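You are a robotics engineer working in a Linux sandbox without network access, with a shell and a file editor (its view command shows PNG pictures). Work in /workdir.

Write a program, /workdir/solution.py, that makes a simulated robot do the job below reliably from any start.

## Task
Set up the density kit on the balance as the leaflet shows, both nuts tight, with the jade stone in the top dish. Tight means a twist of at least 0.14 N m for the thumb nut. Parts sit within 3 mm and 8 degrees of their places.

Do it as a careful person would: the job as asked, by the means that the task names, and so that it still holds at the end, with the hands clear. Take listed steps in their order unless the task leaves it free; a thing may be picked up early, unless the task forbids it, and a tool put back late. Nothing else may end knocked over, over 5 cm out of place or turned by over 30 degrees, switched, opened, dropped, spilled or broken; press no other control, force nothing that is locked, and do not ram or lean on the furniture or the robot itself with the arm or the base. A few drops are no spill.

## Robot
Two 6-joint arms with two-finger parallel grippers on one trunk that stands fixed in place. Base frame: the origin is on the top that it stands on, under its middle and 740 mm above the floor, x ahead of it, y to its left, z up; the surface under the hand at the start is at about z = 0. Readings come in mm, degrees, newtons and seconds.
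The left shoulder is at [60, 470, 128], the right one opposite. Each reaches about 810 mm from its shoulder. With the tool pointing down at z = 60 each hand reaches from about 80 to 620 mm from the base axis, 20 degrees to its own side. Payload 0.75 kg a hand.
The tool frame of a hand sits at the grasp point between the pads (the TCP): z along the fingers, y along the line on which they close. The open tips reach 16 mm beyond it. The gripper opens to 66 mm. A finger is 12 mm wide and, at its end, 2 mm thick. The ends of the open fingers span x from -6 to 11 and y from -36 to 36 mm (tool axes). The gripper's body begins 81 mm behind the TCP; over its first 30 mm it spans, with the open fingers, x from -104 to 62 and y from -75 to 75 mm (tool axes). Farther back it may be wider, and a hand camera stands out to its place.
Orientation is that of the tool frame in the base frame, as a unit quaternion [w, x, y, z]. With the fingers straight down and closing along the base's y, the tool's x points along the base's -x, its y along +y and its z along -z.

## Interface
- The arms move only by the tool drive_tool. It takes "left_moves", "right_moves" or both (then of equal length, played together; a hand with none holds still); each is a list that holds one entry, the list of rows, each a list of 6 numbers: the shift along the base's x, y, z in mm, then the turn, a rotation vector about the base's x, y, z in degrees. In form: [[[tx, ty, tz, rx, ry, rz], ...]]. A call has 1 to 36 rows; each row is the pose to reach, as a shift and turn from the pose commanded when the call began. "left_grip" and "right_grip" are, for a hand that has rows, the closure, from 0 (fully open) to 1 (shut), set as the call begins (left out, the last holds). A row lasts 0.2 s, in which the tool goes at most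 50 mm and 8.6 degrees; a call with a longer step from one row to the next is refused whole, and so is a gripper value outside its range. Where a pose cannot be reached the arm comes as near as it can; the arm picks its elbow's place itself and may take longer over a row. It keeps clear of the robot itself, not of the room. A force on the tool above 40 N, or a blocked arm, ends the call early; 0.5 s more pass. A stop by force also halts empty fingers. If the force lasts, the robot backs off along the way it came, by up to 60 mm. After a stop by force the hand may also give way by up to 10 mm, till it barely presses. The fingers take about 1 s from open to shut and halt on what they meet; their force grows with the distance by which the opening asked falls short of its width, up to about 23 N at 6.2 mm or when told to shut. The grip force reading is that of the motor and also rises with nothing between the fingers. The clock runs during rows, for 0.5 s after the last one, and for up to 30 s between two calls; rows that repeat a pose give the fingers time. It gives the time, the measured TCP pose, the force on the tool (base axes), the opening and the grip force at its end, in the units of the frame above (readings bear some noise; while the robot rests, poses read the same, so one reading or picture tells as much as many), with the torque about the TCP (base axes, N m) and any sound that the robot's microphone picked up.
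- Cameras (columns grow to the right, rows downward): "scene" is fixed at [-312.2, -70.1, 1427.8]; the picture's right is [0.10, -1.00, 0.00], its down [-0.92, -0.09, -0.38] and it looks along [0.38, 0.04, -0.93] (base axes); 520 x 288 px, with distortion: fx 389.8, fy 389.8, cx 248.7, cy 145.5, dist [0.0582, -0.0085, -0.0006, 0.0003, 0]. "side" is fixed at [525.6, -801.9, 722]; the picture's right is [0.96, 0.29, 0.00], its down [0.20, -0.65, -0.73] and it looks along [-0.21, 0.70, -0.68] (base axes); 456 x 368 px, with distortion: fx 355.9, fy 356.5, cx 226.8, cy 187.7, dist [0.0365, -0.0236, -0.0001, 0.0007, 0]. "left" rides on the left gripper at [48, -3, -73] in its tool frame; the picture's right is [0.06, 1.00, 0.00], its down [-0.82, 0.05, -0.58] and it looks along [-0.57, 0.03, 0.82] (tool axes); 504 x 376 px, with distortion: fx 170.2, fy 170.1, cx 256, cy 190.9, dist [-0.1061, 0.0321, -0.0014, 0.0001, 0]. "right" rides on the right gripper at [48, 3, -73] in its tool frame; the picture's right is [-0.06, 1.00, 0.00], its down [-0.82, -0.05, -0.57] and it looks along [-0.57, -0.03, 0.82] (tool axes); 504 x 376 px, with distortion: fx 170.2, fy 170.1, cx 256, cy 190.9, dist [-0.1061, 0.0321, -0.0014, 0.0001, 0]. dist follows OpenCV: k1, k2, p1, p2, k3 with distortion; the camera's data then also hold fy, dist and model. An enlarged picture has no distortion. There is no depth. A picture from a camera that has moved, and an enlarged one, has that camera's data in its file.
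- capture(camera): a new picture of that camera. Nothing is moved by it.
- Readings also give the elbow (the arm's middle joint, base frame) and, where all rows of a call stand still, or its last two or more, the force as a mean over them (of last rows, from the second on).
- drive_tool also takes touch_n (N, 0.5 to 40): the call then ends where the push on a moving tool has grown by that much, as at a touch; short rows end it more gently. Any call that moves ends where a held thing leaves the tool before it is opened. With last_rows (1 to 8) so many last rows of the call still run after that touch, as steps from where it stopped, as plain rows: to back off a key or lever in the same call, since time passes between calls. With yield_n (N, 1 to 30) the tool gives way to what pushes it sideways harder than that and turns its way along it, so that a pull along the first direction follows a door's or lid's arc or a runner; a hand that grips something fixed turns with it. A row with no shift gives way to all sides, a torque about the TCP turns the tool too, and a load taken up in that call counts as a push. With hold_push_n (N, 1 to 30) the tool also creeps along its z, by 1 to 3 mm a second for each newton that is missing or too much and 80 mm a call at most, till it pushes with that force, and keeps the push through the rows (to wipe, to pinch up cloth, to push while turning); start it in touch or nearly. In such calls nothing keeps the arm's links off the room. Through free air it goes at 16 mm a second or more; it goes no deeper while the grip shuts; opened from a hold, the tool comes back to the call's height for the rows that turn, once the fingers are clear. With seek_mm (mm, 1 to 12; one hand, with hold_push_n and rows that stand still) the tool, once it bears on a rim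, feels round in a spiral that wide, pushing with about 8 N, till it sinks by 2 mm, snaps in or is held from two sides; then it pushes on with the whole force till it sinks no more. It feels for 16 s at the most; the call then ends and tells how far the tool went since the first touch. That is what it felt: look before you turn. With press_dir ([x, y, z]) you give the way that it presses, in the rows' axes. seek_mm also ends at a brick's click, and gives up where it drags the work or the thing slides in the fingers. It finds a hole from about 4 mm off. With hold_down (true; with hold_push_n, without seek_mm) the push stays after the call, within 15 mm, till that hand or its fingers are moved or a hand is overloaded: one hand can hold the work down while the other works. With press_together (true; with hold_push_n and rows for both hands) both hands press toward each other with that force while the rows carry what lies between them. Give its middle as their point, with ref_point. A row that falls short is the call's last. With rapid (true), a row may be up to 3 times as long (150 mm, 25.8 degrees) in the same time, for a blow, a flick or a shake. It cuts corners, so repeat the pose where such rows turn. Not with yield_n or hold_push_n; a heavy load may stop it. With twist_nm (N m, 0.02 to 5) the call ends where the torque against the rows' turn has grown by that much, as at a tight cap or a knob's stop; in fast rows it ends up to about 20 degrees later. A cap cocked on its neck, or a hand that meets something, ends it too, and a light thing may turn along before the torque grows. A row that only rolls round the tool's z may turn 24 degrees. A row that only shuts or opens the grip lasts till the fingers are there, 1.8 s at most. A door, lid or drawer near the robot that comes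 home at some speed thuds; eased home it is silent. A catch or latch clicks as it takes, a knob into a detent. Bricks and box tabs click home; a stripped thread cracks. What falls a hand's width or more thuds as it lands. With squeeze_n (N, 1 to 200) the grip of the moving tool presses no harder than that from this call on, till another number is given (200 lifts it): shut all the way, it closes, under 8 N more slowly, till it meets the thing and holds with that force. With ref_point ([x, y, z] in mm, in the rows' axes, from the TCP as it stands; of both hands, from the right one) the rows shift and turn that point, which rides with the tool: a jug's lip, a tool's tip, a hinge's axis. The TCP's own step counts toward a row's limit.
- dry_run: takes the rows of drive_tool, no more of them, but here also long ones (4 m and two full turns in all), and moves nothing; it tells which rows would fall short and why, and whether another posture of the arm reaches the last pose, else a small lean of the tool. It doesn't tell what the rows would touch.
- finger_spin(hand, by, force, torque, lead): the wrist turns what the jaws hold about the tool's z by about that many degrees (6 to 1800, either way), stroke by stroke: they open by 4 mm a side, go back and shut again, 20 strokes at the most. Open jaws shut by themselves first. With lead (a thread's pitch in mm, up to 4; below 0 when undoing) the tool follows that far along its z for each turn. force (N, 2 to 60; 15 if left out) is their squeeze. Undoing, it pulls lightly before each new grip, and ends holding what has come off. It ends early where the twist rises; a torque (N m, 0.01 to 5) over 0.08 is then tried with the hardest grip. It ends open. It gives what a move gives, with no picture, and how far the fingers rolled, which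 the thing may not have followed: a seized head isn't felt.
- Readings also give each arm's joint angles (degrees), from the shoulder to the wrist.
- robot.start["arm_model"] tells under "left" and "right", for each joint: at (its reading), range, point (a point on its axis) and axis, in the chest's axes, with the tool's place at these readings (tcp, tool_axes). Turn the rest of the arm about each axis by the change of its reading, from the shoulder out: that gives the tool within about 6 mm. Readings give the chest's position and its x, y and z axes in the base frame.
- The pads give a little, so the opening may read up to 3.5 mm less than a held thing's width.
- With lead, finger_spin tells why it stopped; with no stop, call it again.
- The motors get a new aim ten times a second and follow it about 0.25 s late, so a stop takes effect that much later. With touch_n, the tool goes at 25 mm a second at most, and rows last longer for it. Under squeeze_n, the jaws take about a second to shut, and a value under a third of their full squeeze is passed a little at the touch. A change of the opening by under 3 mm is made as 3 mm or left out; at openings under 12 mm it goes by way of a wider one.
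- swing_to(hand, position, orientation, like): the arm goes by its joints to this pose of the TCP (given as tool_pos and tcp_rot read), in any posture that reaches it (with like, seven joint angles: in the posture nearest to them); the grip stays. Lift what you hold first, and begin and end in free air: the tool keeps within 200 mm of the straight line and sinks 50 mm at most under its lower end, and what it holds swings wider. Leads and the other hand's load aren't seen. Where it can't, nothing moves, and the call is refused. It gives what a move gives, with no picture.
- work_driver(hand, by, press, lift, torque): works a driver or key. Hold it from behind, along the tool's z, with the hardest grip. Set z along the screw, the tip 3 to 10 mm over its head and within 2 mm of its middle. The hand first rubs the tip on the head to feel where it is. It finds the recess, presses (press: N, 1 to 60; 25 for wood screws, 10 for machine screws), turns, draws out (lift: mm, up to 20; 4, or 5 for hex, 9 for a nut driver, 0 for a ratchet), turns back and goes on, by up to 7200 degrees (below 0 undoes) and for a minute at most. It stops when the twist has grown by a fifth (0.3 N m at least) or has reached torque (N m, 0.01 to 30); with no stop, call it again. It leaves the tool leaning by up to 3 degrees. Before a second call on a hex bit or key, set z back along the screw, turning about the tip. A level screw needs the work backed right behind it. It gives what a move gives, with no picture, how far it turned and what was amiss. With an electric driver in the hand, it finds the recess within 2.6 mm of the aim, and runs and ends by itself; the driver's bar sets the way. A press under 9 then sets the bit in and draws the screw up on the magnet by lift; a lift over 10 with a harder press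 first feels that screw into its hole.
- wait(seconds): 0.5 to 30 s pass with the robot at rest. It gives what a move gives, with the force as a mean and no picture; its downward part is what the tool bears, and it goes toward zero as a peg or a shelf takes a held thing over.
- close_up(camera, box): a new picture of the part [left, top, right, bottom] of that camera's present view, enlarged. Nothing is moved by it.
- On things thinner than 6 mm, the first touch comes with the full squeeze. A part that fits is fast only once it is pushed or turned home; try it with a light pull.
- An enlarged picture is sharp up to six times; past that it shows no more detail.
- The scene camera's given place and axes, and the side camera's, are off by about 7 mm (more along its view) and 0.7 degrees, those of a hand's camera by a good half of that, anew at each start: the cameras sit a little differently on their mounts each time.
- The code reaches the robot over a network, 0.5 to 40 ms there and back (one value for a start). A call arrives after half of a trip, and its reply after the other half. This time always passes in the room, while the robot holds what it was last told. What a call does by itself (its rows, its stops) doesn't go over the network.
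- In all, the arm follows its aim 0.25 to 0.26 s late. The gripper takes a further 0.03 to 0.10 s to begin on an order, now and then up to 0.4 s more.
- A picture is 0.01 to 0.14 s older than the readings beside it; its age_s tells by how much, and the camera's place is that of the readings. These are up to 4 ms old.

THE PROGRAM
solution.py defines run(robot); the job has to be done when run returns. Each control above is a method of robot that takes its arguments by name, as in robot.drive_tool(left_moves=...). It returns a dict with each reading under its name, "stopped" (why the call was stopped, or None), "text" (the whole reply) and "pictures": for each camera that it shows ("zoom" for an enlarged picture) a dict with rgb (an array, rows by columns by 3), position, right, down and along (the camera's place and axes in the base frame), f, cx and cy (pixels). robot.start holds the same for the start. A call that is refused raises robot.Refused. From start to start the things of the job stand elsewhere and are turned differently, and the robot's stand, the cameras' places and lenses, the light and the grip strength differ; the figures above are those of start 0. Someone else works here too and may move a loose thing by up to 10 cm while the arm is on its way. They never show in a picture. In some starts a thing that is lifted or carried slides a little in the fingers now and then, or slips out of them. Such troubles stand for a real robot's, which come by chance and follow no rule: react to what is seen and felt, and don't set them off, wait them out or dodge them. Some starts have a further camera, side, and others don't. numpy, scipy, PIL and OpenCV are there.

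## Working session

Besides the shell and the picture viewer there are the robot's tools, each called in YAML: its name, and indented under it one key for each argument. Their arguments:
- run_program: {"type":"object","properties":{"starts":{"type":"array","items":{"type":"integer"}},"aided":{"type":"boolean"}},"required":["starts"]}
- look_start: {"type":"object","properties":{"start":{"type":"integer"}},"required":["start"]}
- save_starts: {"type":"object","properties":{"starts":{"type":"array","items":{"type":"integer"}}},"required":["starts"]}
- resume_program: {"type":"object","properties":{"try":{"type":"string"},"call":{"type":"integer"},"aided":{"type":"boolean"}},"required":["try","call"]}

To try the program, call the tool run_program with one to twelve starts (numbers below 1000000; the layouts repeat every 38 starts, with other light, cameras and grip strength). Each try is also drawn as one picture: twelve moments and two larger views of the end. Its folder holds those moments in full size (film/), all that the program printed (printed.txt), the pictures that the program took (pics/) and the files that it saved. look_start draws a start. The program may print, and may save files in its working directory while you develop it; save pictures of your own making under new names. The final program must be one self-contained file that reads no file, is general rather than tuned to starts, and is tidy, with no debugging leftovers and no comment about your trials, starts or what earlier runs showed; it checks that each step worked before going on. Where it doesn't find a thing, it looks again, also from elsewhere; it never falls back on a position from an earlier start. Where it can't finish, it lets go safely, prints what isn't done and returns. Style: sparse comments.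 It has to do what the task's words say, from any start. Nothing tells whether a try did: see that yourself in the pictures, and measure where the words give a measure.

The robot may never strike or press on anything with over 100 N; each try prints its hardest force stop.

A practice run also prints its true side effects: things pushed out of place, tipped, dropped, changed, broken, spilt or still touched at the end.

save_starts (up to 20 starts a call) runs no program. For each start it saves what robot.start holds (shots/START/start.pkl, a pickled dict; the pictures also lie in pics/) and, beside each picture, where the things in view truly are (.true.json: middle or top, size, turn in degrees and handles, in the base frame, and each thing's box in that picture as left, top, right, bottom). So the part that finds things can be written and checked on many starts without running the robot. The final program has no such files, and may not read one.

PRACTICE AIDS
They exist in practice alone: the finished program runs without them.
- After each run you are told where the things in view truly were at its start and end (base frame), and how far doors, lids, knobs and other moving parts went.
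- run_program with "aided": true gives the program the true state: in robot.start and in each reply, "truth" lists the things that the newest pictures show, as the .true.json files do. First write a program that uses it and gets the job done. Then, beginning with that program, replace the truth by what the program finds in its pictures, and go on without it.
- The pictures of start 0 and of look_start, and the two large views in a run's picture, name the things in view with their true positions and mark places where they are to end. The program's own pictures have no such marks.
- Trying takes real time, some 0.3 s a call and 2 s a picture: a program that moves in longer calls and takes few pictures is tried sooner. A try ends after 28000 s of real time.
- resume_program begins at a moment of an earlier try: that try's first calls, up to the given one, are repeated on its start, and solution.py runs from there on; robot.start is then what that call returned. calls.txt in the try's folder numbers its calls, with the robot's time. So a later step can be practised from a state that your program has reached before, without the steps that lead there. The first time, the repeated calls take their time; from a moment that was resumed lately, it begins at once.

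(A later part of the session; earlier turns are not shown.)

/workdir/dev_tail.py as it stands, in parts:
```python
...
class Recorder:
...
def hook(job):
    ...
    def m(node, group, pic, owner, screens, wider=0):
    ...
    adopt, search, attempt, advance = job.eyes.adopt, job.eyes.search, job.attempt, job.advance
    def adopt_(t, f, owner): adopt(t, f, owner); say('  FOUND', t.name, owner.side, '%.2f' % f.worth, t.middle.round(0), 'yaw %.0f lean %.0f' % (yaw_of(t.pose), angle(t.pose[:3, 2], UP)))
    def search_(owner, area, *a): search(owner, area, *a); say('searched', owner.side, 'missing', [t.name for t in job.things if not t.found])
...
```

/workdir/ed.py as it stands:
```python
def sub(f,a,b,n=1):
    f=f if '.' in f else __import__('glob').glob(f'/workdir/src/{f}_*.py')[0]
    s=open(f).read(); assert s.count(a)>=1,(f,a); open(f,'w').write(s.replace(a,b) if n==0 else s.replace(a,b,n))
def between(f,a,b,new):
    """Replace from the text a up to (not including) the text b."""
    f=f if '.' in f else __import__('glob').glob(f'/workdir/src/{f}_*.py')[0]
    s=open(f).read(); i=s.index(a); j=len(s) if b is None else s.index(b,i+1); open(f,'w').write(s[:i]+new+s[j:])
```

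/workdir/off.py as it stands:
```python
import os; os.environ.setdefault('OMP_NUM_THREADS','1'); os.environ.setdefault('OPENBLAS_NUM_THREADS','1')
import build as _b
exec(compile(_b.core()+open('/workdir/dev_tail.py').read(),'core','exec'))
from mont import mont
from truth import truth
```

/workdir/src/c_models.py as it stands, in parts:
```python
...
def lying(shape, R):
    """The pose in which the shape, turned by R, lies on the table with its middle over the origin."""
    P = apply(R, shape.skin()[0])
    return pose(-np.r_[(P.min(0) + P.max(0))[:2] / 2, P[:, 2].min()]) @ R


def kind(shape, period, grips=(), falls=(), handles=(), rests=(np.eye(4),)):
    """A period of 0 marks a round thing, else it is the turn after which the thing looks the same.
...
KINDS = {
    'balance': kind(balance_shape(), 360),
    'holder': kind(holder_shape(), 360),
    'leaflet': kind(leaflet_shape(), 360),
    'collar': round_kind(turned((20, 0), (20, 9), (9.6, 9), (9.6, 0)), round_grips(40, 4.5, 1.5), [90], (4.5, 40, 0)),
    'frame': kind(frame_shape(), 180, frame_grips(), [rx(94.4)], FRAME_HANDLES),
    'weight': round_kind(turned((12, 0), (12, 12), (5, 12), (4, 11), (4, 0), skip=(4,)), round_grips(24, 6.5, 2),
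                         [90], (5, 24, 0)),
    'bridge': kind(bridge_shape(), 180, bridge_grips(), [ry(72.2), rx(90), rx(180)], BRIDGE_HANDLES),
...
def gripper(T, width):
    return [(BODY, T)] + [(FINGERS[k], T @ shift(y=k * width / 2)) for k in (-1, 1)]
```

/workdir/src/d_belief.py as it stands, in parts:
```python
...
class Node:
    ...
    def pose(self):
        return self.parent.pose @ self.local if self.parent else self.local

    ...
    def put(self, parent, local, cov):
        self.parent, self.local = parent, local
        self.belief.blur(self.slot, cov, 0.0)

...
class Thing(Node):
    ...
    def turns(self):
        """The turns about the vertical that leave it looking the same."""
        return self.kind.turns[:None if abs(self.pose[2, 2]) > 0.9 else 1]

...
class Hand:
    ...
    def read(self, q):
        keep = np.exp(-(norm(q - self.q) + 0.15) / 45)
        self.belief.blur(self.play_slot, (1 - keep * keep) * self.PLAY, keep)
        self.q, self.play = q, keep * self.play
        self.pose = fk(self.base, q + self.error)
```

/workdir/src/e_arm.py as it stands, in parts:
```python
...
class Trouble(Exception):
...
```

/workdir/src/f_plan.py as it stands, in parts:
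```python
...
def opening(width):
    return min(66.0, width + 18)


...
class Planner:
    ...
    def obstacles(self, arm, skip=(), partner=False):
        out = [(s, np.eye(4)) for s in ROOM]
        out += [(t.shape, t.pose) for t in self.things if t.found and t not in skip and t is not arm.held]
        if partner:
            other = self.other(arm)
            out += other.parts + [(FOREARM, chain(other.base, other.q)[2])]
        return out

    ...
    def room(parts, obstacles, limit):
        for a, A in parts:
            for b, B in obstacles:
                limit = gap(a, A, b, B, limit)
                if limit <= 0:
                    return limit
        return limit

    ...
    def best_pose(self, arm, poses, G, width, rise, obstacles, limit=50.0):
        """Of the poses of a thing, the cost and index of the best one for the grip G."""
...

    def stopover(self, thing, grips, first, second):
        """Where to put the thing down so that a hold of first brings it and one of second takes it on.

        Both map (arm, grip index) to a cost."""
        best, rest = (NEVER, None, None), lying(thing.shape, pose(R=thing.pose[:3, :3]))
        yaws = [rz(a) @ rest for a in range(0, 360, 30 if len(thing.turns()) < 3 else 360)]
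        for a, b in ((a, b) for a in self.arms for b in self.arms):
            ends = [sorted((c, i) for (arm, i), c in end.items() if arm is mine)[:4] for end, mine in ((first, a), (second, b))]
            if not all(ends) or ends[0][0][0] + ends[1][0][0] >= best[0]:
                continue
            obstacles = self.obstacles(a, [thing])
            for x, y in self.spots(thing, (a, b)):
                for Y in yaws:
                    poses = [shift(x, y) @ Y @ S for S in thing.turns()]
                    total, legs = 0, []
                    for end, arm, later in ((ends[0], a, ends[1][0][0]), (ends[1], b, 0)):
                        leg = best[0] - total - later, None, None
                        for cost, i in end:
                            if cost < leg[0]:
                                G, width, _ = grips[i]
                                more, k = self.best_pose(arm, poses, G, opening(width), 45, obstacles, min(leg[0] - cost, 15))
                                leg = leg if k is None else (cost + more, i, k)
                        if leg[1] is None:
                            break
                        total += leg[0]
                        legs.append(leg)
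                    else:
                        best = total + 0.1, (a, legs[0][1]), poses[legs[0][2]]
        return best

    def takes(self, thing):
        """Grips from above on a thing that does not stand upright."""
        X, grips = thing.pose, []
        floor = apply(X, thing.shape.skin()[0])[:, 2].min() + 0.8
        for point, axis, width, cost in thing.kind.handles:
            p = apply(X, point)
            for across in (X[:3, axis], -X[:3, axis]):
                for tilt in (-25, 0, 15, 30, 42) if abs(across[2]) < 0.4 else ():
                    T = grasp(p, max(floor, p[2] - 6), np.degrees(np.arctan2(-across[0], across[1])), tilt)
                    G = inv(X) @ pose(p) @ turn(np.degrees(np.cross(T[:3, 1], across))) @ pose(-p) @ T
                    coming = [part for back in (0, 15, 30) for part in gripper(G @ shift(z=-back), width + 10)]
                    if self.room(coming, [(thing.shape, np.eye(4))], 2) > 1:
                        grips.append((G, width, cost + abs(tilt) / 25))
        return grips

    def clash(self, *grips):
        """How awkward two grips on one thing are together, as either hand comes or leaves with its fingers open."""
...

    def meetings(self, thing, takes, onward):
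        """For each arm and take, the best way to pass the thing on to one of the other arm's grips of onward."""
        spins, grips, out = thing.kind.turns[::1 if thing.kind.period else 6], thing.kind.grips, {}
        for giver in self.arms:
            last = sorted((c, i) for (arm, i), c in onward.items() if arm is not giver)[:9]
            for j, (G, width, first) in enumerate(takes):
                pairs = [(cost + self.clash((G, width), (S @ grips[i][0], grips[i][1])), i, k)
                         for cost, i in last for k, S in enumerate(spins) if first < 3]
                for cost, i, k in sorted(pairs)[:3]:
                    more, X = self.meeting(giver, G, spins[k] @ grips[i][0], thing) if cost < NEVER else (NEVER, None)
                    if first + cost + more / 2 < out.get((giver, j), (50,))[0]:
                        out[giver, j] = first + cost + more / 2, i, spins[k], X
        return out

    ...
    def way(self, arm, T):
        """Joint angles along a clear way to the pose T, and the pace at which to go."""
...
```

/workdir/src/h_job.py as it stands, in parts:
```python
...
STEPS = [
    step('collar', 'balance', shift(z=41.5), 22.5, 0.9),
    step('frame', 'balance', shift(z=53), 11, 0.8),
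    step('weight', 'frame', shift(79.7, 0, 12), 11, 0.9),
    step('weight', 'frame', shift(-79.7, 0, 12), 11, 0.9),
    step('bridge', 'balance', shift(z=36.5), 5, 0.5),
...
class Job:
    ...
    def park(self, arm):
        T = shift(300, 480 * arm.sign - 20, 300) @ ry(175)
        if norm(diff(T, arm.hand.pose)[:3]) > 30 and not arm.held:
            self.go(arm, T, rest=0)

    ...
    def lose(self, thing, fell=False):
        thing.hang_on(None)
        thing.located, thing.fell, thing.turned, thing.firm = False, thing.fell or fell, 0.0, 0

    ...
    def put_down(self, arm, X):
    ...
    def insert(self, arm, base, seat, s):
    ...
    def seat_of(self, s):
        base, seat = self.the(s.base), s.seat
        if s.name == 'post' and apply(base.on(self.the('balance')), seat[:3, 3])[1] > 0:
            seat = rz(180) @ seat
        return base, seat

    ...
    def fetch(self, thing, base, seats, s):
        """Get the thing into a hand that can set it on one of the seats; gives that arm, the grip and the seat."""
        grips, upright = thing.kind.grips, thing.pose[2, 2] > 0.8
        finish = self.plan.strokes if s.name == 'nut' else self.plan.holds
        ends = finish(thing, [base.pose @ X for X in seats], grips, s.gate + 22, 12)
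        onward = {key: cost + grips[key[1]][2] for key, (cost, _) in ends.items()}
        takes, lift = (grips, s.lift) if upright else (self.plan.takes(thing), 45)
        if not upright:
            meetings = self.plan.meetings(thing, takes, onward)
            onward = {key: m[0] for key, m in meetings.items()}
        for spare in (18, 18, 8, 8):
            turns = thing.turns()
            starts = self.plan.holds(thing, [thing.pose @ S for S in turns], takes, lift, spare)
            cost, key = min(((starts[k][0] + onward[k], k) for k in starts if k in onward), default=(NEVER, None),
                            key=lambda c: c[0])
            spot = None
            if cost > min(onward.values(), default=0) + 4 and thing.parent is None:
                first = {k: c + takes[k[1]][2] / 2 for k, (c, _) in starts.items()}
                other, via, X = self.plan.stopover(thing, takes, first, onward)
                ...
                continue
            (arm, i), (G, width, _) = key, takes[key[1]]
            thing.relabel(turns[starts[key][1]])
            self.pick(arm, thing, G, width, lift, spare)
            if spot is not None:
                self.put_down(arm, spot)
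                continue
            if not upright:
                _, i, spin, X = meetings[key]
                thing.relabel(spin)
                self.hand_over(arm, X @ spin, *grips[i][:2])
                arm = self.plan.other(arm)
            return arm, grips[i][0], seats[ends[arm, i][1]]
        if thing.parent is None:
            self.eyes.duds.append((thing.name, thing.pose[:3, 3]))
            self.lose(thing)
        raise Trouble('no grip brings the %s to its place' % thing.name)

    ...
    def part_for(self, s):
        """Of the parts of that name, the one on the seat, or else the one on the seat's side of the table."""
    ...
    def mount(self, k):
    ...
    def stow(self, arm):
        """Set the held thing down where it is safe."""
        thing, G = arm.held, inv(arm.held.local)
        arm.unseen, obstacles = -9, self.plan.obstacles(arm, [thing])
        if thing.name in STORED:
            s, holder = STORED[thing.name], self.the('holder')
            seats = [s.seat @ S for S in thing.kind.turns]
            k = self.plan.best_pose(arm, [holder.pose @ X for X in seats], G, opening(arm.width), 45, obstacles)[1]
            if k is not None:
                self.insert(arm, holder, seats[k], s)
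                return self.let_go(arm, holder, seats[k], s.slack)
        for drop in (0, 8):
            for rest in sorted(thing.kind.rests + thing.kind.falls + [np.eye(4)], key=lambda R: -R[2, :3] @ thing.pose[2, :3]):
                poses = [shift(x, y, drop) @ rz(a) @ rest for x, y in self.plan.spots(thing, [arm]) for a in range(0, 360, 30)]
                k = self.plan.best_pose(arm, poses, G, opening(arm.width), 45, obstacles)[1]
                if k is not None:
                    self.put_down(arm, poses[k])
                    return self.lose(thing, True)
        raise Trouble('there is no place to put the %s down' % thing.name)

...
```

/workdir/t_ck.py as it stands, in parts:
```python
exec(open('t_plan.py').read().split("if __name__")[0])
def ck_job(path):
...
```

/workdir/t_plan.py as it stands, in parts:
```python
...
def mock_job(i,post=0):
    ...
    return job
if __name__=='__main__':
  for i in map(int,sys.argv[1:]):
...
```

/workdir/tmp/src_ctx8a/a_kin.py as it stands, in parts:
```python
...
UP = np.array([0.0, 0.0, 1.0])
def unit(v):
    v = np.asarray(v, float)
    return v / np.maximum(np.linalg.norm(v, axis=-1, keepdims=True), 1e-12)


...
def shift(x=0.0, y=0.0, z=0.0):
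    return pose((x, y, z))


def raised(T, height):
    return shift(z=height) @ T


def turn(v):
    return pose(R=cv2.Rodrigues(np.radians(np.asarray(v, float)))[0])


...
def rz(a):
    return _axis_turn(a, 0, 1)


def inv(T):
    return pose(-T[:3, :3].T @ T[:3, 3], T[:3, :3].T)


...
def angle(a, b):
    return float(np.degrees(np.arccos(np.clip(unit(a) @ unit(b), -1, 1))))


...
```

```bash
cd /workdir && cat > t_fall.py <<'E'
exec(open('t_plan.py').read().split("if __name__")[0])
names=sys.argv[2:]
for i in map(int,sys.argv[1].split(',')):
  rng=np.random.default_rng(i)
  for k0,s0 in enumerate(STEPS):
    if names and s0.name not in names: continue
    for fi,F in enumerate(KINDS[s0.name].falls):
        job=mock_job(i)
        for arm in job.arms: job.park(arm)
        for k,s in enumerate(STEPS[:k0]):
            th=job.part_for(s); th.put(*job.seat_of(s),np.eye(6)); th.located=True; job.placed[k]=th
        th=job.part_for(s0); p=th.pose[:2,3]; th.located=False
        for n in range(200):
            X=shift(*(p+rng.normal(0,20+n,2)))@rz(rng.uniform(0,360))@F
            if job.plan.room([(th.shape,raised(X,1))],job.plan.obstacles(job.arms[0])[1:],3)>2: break
        th.put(None,X,np.eye(6)); th.located=True; t=time.time()
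        ms=job.plan.meetings
        def meetings(thing,takes,onward):
            r=ms(thing,takes,onward); job.txt+='[takes %d meet %d best %.1f]'%(len(takes),len(r),min([m[0] for m in r.values()],default=99)); return r
        job.plan.meetings=meetings
        ho=job.hand_over
        def hand_over(g,X,G,w):
            G1=inv(g.held.local); job.txt+='(z%.0f ang%.0f clash%.1f)'%(X[2,3],angle(G1[:3,2],G[:3,2]),job.plan.clash((G1,g.width),(G,w))); ho(g,X,G,w)
        job.hand_over=hand_over
        try: job.mount(k0)
        except Trouble as e: job.txt+='!!!'+str(e)
        print(i,s0.name,'lean %.0f'%angle(F[:3,2],UP),X[:2,3].round(0),job.txt,'%.0fs'%(time.time()-t),flush=True)
E
(timeout 570 python3 t_fall.py 0 > tmp/p1.txt 2>&1 & timeout 570 python3 t_fall.py 7 > tmp/p2.txt 2>&1; wait); cut -c1-200 tmp/p1.txt tmp/p2.txt
```

```text
0 collar lean 90 [ 456. -447.] [takes 10 meet 12 best 1.7]!!!no grip brings the collar to its place 3s
0 frame lean 94 [429. 226.] [takes 30 meet 36 best 0.6](z90 ang100 clash0.0)>HOl>r10(0.0) 7s
0 weight lean 90 [ 272. -207.] [takes 10 meet 0 best 99.0]!!!no grip brings the weight to its place 1s
0 weight lean 90 [429.  41.] [takes 10 meet 0 best 99.0]!!!no grip brings the weight to its place 1s
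0 bridge lean 72 [159. 118.] [takes 12 meet 4 best 3.2](z222 ang85 clash0.9)>HOl>r20(0.1) 2s
0 bridge lean 90 [194.  61.] [takes 12 meet 20 best 0.7](z326 ang100 clash0.0)>HOl>r10(0.0) 7s
0 bridge lean 180 [210. 119.] [takes 38 meet 52 best 3.0](z375 ang125 clash0.6)>HOl>r40(0.5) 11s
0 beaker lean 90 [ 125. -128.] [takes 10 meet 8 best 1.9]>PUT(z336 ang90 clash0.0)>HOl>r0(0.0) 6s
0 beaker lean 180 [ 123. -140.] [takes 10 meet 10 best 5.1](z237 ang138 clash1.2)>HOl>r0(0.0) 3s
0 thermometer lean 88 [ 325. -285.] [takes 30 meet 40 best 0.6](z324 ang107 clash0.1)>HOr>l40(0.2) 12s
0 bar lean 90 [398. 331.] [takes 18 meet 32 best 0.7](z348 ang90 clash0.0)>HOl>r10(0.0) 7s
0 nut lean 90 [ 287. -307.] [takes 10 meet 0 best 99.0]!!!no grip brings the nut to its place 1s
0 nut lean 180 [ 269. -325.] [takes 10 meet 10 best 8.3]>PUT(z362 ang150 clash4.6)>HOl>r30(0.3)span230 8s
0 nut lean 90 [ 511. -131.] [takes 10 meet 0 best 99.0]!!!no grip brings the nut to its place 1s
0 nut lean 180 [ 464. -163.] [takes 10 meet 20 best 9.0](z362 ang143 clash4.3)>HOr>l37(0.5)span135 6s
0 hanger lean 87 [ 413. -456.] [takes 27 meet 22 best 0.8]!!!no grip brings the hanger to its place 6s
0 dish lean 52 [ 146. -207.] [takes 10 meet 1 best 6.3]>PUT(z342 ang94 clash3.2)>HOl>r0(0.1) 3s
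0 dish lean 90 [ 162. -209.] [takes 10 meet 8 best 3.1](z348 ang111 clash2.5)>HOr>l30(0.3) 4s
0 dish lean 180 [  86. -215.] [takes 10 meet 20 best 2.7](z364 ang130 clash1.0)>HOr>l50(0.0) 6s
0 jade lean 90 [489.  14.] [takes 10 meet 4 best 6.2]!!!no grip brings the jade to its place 2s
0 jade lean 180 [493.   1.] [takes 10 meet 20 best 7.0](z256 ang139 clash3.8)>HOl>r30(0.1) 6s
7 collar lean 90 [152.  20.] [takes 10 meet 10 best 1.7](z140 ang105 clash0.3)>HOl>r0(0.0) 3s
7 frame lean 94 [222. 147.] [takes 30 meet 36 best 0.6](z112 ang90 clash0.0)>HOl>r0(0.0) 7s
7 weight lean 90 [ 182. -399.] [takes 10 meet 0 best 99.0]!!!no grip brings the weight to its place 1s
7 weight lean 90 [ 480. -124.] [takes 10 meet 0 best 99.0]!!!no grip brings the weight to its place 1s
7 bridge lean 72 [270. 264.] [takes 12 meet 4 best 3.1](z240 ang80 clash0.2)>HOl>r40(0.4) 3s
7 bridge lean 90 [209. 232.] [takes 12 meet 20 best 0.7](z113 ang100 clash0.0)>HOl>r10(0.1) 7s
7 bridge lean 180 [236. 224.] [takes 38 meet 52 best 2.9](z366 ang125 clash0.6)>HOl>r30(0.3) 10s
7 beaker lean 90 [422. 402.] [takes 10 meet 8 best 1.9](z336 ang90 clash0.0)>HOl>r0(0.0) 4s
7 beaker lean 180 [406. 370.] [takes 10 meet 10 best 5.1](z237 ang138 clash1.2)>HOl>r0(0.0) 3s
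7 thermometer lean 88 [ 279. -163.] [takes 30 meet 40 best 0.6](z347 ang88 clash0.0)>HOr>l40(0.1) 10s
7 bar lean 90 [330. 263.] [takes 18 meet 32 best 0.7](z347 ang90 clash0.0)>HOl>r10(0.0) 7s
7 nut lean 90 [ 158. -317.] [takes 10 meet 0 best 99.0]!!!no grip brings the nut to its place 1s
7 nut lean 180 [ 206. -345.] [takes 10 meet 10 best 8.2]>PUT(z355 ang149 clash4.5)>HOl>r-10(0.3)span295 9s
7 nut lean 90 [ 158. -220.] [takes 10 meet 0 best 99.0]!!!no grip brings the nut to its place 1s
7 nut lean 180 [ 167. -217.] [takes 10 meet 20 best 9.6](z263 ang143 clash4.3)>HOr>l37(0.2)span105 5s
7 hanger lean 87 [ 295. -296.] [takes 27 meet 22 best 0.8]>PUT(z71 ang87 clash0.1)>HOl>r30(0.0) 11s
7 dish lean 52 [ 272. -347.] [takes 10 meet 1 best 7.6]!!!no grip brings the dish to its place 0s
7 dish lean 90 [ 227. -300.] [takes 10 meet 8 best 3.2]>PUT(z248 ang115 clash1.0)>HOl>r10(0.0) 4s
7 dish lean 180 [ 273. -337.] [takes 10 meet 20 best 2.6](z259 ang125 clash1.4)>HOr>l40(0.0) 9s
7 jade lean 90 [471. 196.] [takes 10 meet 4 best 6.4](z351 ang119 clash3.8)>HOl>r10(0.1) 2s
7 jade lean 180 [517. 207.] [takes 10 meet 20 best 7.0](z363 ang150 clash4.7)>HOl>r30(0.0) 6s
```

```bash
cd /workdir && cat > tmp/e3.py <<'E'
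import sys; sys.path.insert(0,'/workdir')
from ed import *
sub('c','[90], (5, 24, 0))','[90], (7, 24, 0))')
sub('f','for tilt in (-25, 0, 15, 30, 42) if','for tilt in (-35, -20, 0, 15, 30, 42) if')
sub('f','    def stopover(self','''    def stand(self, arm, thing, G, width, rests, drop=0):
        """A pose, as near to one of the rests as the grip G allows, in which to let the thing go on the table."""
        obstacles, spots = self.obstacles(arm, [thing]), self.spots(thing, [arm])
        for rest in rests:
            steeper = unit(np.cross(UP, (rest @ G)[:3, 2]))
            for lean in (0, 7, 13, 19):
                X = lying(thing.shape, turn(lean * steeper) @ rest)
                poses = [shift(x, y, drop) @ rz(a) @ X for x, y in spots for a in range(0, 360, 30)]
                if self.room(gripper(X @ G, width)[:1], obstacles[:1], 6) + drop > 5.5:
                    k = self.best_pose(arm, poses, G, opening(width), 45, obstacles, 15.0)[1]
                    if k is not None:
                        return poses[k]
        return None

    def stopover(self''')
between('h','        for drop in (0, 8):','        raise Trouble(\'there is no place','''        for rests, drop in ((thing.kind.rests, 0), (thing.kind.falls, 0), (thing.kind.rests + [np.eye(4)], 8)):
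            X = self.plan.stand(arm, thing, G, arm.width, sorted(rests, key=lambda R: -R[2, :3] @ thing.pose[2, :3]), drop)
            if X is not None:
                self.put_down(arm, X)
                return self.lose(thing, True)
''')
sub('h','''        if not upright:
            meetings = self.plan.meetings(thing, takes, onward)
            onward = {key: m[0] for key, m in meetings.items()}
''','''        if not upright:
            ways = self.plan.rightings(thing, takes, onward)
            onward = {key: way[0] for key, way in ways.items()}
''')
sub('h','''                _, i, spin, X = meetings[key]
''','''                _, i, spin, X = ways[key]
                if X is None:
                    self.stow(arm)
                    raise Trouble('the %s had to be stood up' % thing.name)
''')
between('f','    def meetings(self','                pairs = ','''    def rightings(self, thing, takes, onward):
        """For each arm and take, the best way on: to stand the thing up, or to pass it to the other arm's grip of onward."""
        spins, grips, out = thing.kind.turns[::1 if thing.kind.period else 6], thing.kind.grips, {}
        for giver in self.arms:
            last = sorted((c, i) for (arm, i), c in onward.items() if arm is not giver)[:9]
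            for j, (G, width, first) in enumerate(takes):
                if len(thing.kind.rests) == 1 and G[2, 2] < -0.5:
                    if self.stand(giver, thing, G, width, thing.kind.rests) is not None:
                        out[giver, j] = first + 2, None, None, None
''')
sub('t_fall.py','job.plan.meetings','job.plan.rightings',0)
sub('t_fall.py',"job.hand_over=hand_over\n","""job.hand_over=hand_over
        st=job.plan.stand
        def stand(arm,thing,G,*a):
            X=st(arm,thing,G,*a)
            if arm.held and X is not None: job.txt+='(stand lean %.0f tool %.0f)'%(angle(X[:3,2],UP),angle((X@G)[:3,2],-UP))
            return X
        job.plan.stand=stand
        hs=job.plan.holds
        def holds(*a):
            r=hs(*a); job.txt+=' h%d'%len(r); return r
        job.plan.holds=holds
""")
E
python3 tmp/e3.py; (timeout 570 python3 t_fall.py 0 > tmp/p1.txt 2>&1 & timeout 570 python3 t_fall.py 7 > tmp/p2.txt 2>&1; wait); cut -c1-170 tmp/p1.txt tmp/p2.txt
```

```text
0 collar lean 90 [ 456. -447.]  h17[takes 12 meet 18 best 1.7] h0 h0 h0 h0!!!no grip brings the collar to its place 4s
0 frame lean 94 [429. 226.]  h59[takes 36 meet 52 best 0.6] h26(z90 ang100 clash0.0)>HOl>r10(0.0) 11s
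0 weight lean 90 [ 272. -207.]  h3[takes 12 meet 4 best 3.4] h0 h0 h3(stand lean 7 tool 41)>PUT!!!the weight had to be stood up 5s
0 weight lean 90 [429.  41.]  h5[takes 12 meet 4 best 3.4] h3>PUT h6(stand lean 7 tool 48)>PUT!!!the weight had to be stood up 5s
0 bridge lean 72 [159. 118.]  h16[takes 16 meet 10 best 3.2] h15(z222 ang85 clash0.9)>HOl>r20(0.1) 3s
0 bridge lean 90 [194.  61.]  h16[takes 14 meet 24 best 0.7] h11(z326 ang100 clash0.0)>HOl>r10(0.0) 9s
0 bridge lean 180 [210. 119.]  h16[takes 46 meet 68 best 3.0] h68(z368 ang130 clash0.8)>HOl>r30(0.3) 15s
0 beaker lean 90 [ 125. -128.]  h4[takes 12 meet 13 best 1.9] h10>PUT h12(z336 ang90 clash0.0)>HOl>r0(0.0) 8s
0 beaker lean 180 [ 123. -140.]  h4[takes 12 meet 12 best 5.1] h22(z237 ang138 clash1.2)>HOl>r0(0.0) 4s
0 thermometer lean 88 [ 325. -285.]  h13[takes 36 meet 48 best 0.6] h10(z228 ang83 clash0.1)>HOr>l40(0.2) 15s
0 bar lean 90 [398. 331.]  h26[takes 22 meet 36 best 0.7] h19(z348 ang90 clash0.0)>HOl>r10(0.0) 8s
0 nut lean 90 [ 287. -307.] [takes 12 meet 4 best 3.4] h9>PUT h16(stand lean 7 tool 48)>PUT!!!the nut had to be stood up 8s
0 nut lean 180 [ 269. -325.] [takes 12 meet 12 best 8.3] h12>PUT h24(z362 ang150 clash4.6)>HOl>r30(0.3)span230 9s
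0 nut lean 90 [ 511. -131.] [takes 12 meet 4 best 3.4] h0 h0 h0 h0!!!no grip brings the nut to its place 3s
0 nut lean 180 [ 464. -163.] [takes 12 meet 24 best 9.0] h8(z362 ang143 clash4.3)>HOr>l37(0.5)span135 7s
0 hanger lean 87 [ 413. -456.]  h12[takes 32 meet 28 best 0.8] h0 h0 h0 h0!!!no grip brings the hanger to its place 8s
0 dish lean 52 [ 146. -207.]  h15[takes 12 meet 16 best 2.0] h9(stand lean 13 tool 39)>PUT!!!the dish had to be stood up 3s
0 dish lean 90 [ 162. -209.]  h15[takes 12 meet 14 best 2.9] h10(stand lean 7 tool 48)>PUT!!!the dish had to be stood up 4s
0 dish lean 180 [  86. -215.]  h15[takes 12 meet 24 best 2.7] h18(z364 ang130 clash1.0)>HOr>l50(0.0) 7s
0 jade lean 90 [489.  14.]  h13[takes 12 meet 10 best 3.4] h0 h0 h0 h0!!!no grip brings the jade to its place 4s
0 jade lean 180 [493.   1.]  h13[takes 12 meet 24 best 7.0] h14(z256 ang139 clash3.8)>HOl>r30(0.1) 7s
7 collar lean 90 [152.  20.]  h15[takes 12 meet 16 best 1.7] h13(z140 ang105 clash0.3)>HOl>r0(0.0) 4s
7 frame lean 94 [222. 147.]  h62[takes 36 meet 48 best 0.6] h32(z112 ang90 clash0.0)>HOl>r0(0.0) 11s
7 weight lean 90 [ 182. -399.]  h3[takes 12 meet 4 best 3.4] h0 h0 h0 h0!!!no grip brings the weight to its place 3s
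7 weight lean 90 [ 480. -124.]  h3[takes 12 meet 4 best 3.4] h2>PUT h9(stand lean 7 tool 48)>PUT!!!the weight had to be stood up 7s
7 bridge lean 72 [270. 264.]  h18[takes 16 meet 10 best 3.1] h12(z240 ang80 clash0.2)>HOl>r40(0.4) 4s
7 bridge lean 90 [209. 232.]  h18[takes 14 meet 24 best 0.7] h12(z113 ang100 clash0.0)>HOl>r10(0.1) 8s
7 bridge lean 180 [236. 224.]  h18[takes 46 meet 68 best 2.9] h48(z368 ang130 clash0.8)>HOl>r30(0.3) 12s
7 beaker lean 90 [422. 402.]  h4[takes 12 meet 13 best 1.9] h12(z336 ang90 clash0.0)>HOl>r0(0.0) 5s
7 beaker lean 180 [406. 370.]  h4[takes 12 meet 12 best 5.1] h12(z353 ang145 clash1.6)>HOl>r0(0.0) 3s
7 thermometer lean 88 [ 279. -163.]  h13[takes 36 meet 48 best 0.6] h8(z347 ang88 clash0.0)>HOr>l40(0.1) 13s
7 bar lean 90 [330. 263.]  h22[takes 22 meet 36 best 0.7] h22(z347 ang90 clash0.0)>HOl>r10(0.0) 8s
7 nut lean 90 [ 158. -317.] [takes 12 meet 4 best 3.4] h5>PUT h12(stand lean 7 tool 48)>PUT!!!the nut had to be stood up 7s
7 nut lean 180 [ 206. -345.] [takes 12 meet 12 best 8.2] h12>PUT h22(z355 ang149 clash4.5)>HOl>r-10(0.3)span295 10s
7 nut lean 90 [ 158. -220.] [takes 12 meet 4 best 3.4] h10>PUT h10(stand lean 7 tool 48)>PUT!!!the nut had to be stood up 6s
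7 nut lean 180 [ 167. -217.] [takes 12 meet 22 best 9.6] h16(z263 ang143 clash4.3)>HOr>l37(0.2)span105 5s
7 hanger lean 87 [ 295. -296.]  h9[takes 32 meet 28 best 0.8] h5>PUT h41(z71 ang87 clash0.1)>HOl>r30(0.0) 12s
7 dish lean 52 [ 272. -347.]  h15[takes 12 meet 16 best 2.0] h0 h0 h0 h0!!!no grip brings the dish to its place 3s
7 dish lean 90 [ 227. -300.]  h15[takes 12 meet 14 best 3.1] h1>PUT h10(z247 ang110 clash1.1)>HOl>r10(0.0) 7s
7 dish lean 180 [ 273. -337.]  h15[takes 12 meet 24 best 2.6] h4(z258 ang129 clash1.5)>HOr>l40(0.0) 8s
7 jade lean 90 [471. 196.]  h13[takes 12 meet 10 best 3.4] h3>PUT h12(stand lean 7 tool 48)>PUT!!!the jade had to be stood up 6s
7 jade lean 180 [517. 207.]  h13[takes 12 meet 24 best 7.0] h12(z363 ang150 clash4.7)>HOl>r30(0.0) 7s
```

```bash
cd /workdir && ls && wc -l src/*.py && cat build.py && cat main_a.py && ls -d */ | head -50
```

```text
an1.py
an4.py
an5.py
an6.py
an_calls.py
an_dry.py
an_id.py
an_lag.py
an_nut.py
an_nz.py
build.py
cal_data.py
cal_fit.py
calls.py
dev.py
dev_tail.py
ed.py
exp1.py
exp2.py
exp3.py
exp4.py
exp_common.py
lg.sh
m_bal.py
m_fing.py
m_hang.py
m_leaf.py
m_parts.py
m_th.py
main_a.py
main_id.py
main_x.py
mont.py
off.py
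pics
plans.py
recs.py
runs
sheet.py
shots
solution.py
src
start0
svy.py
t_ck.py
t_det.py
t_det0.py
t_fall.py
t_mem.py
t_plan.py
t_show.py
t_why.py
tmp
truth.py
v.py
   153 src/a_kin.py
   466 src/b_vision.py
   238 src/c_models.py
   153 src/d_belief.py
   214 src/e_arm.py
   340 src/f_plan.py
   215 src/g_eyes.py
   713 src/h_job.py
  2492 total
import sys,glob
def core(): return ''.join(open(f).read() for f in sorted(glob.glob('/workdir/src/*.py')))
if __name__=='__main__':
    if sys.argv[1]=='final': src=core()
    else:
        res=repr('/workdir/runs/'+sys.argv[2]) if len(sys.argv)>2 and sys.argv[2]!='-' else 'None'
        src='import faulthandler; faulthandler.dump_traceback_later(9000, exit=True)\n'+core()+open('dev_tail.py').read()+f'\nRESUME={res}\nARGS={sys.argv[3:]!r}\n'+open(sys.argv[1]).read()
    compile(src,'solution.py','exec'); open('/workdir/solution.py','w').write(src); print('built',len(src.split('\n')),'lines')

def run(robot):
    global STOP_AT
    job, st = begin(robot)
    if ARGS: STOP_AT = int(ARGS[0]) or 99
    try:
        job.work()
    except Exception:
        say(traceback.format_exc()); print(traceback.format_exc()[-300:])
    print('left', job.left_to_do(), 'clock', REC.clock)
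    finish()
pics/
runs/
shots/
src/
start0/
tmp/
```

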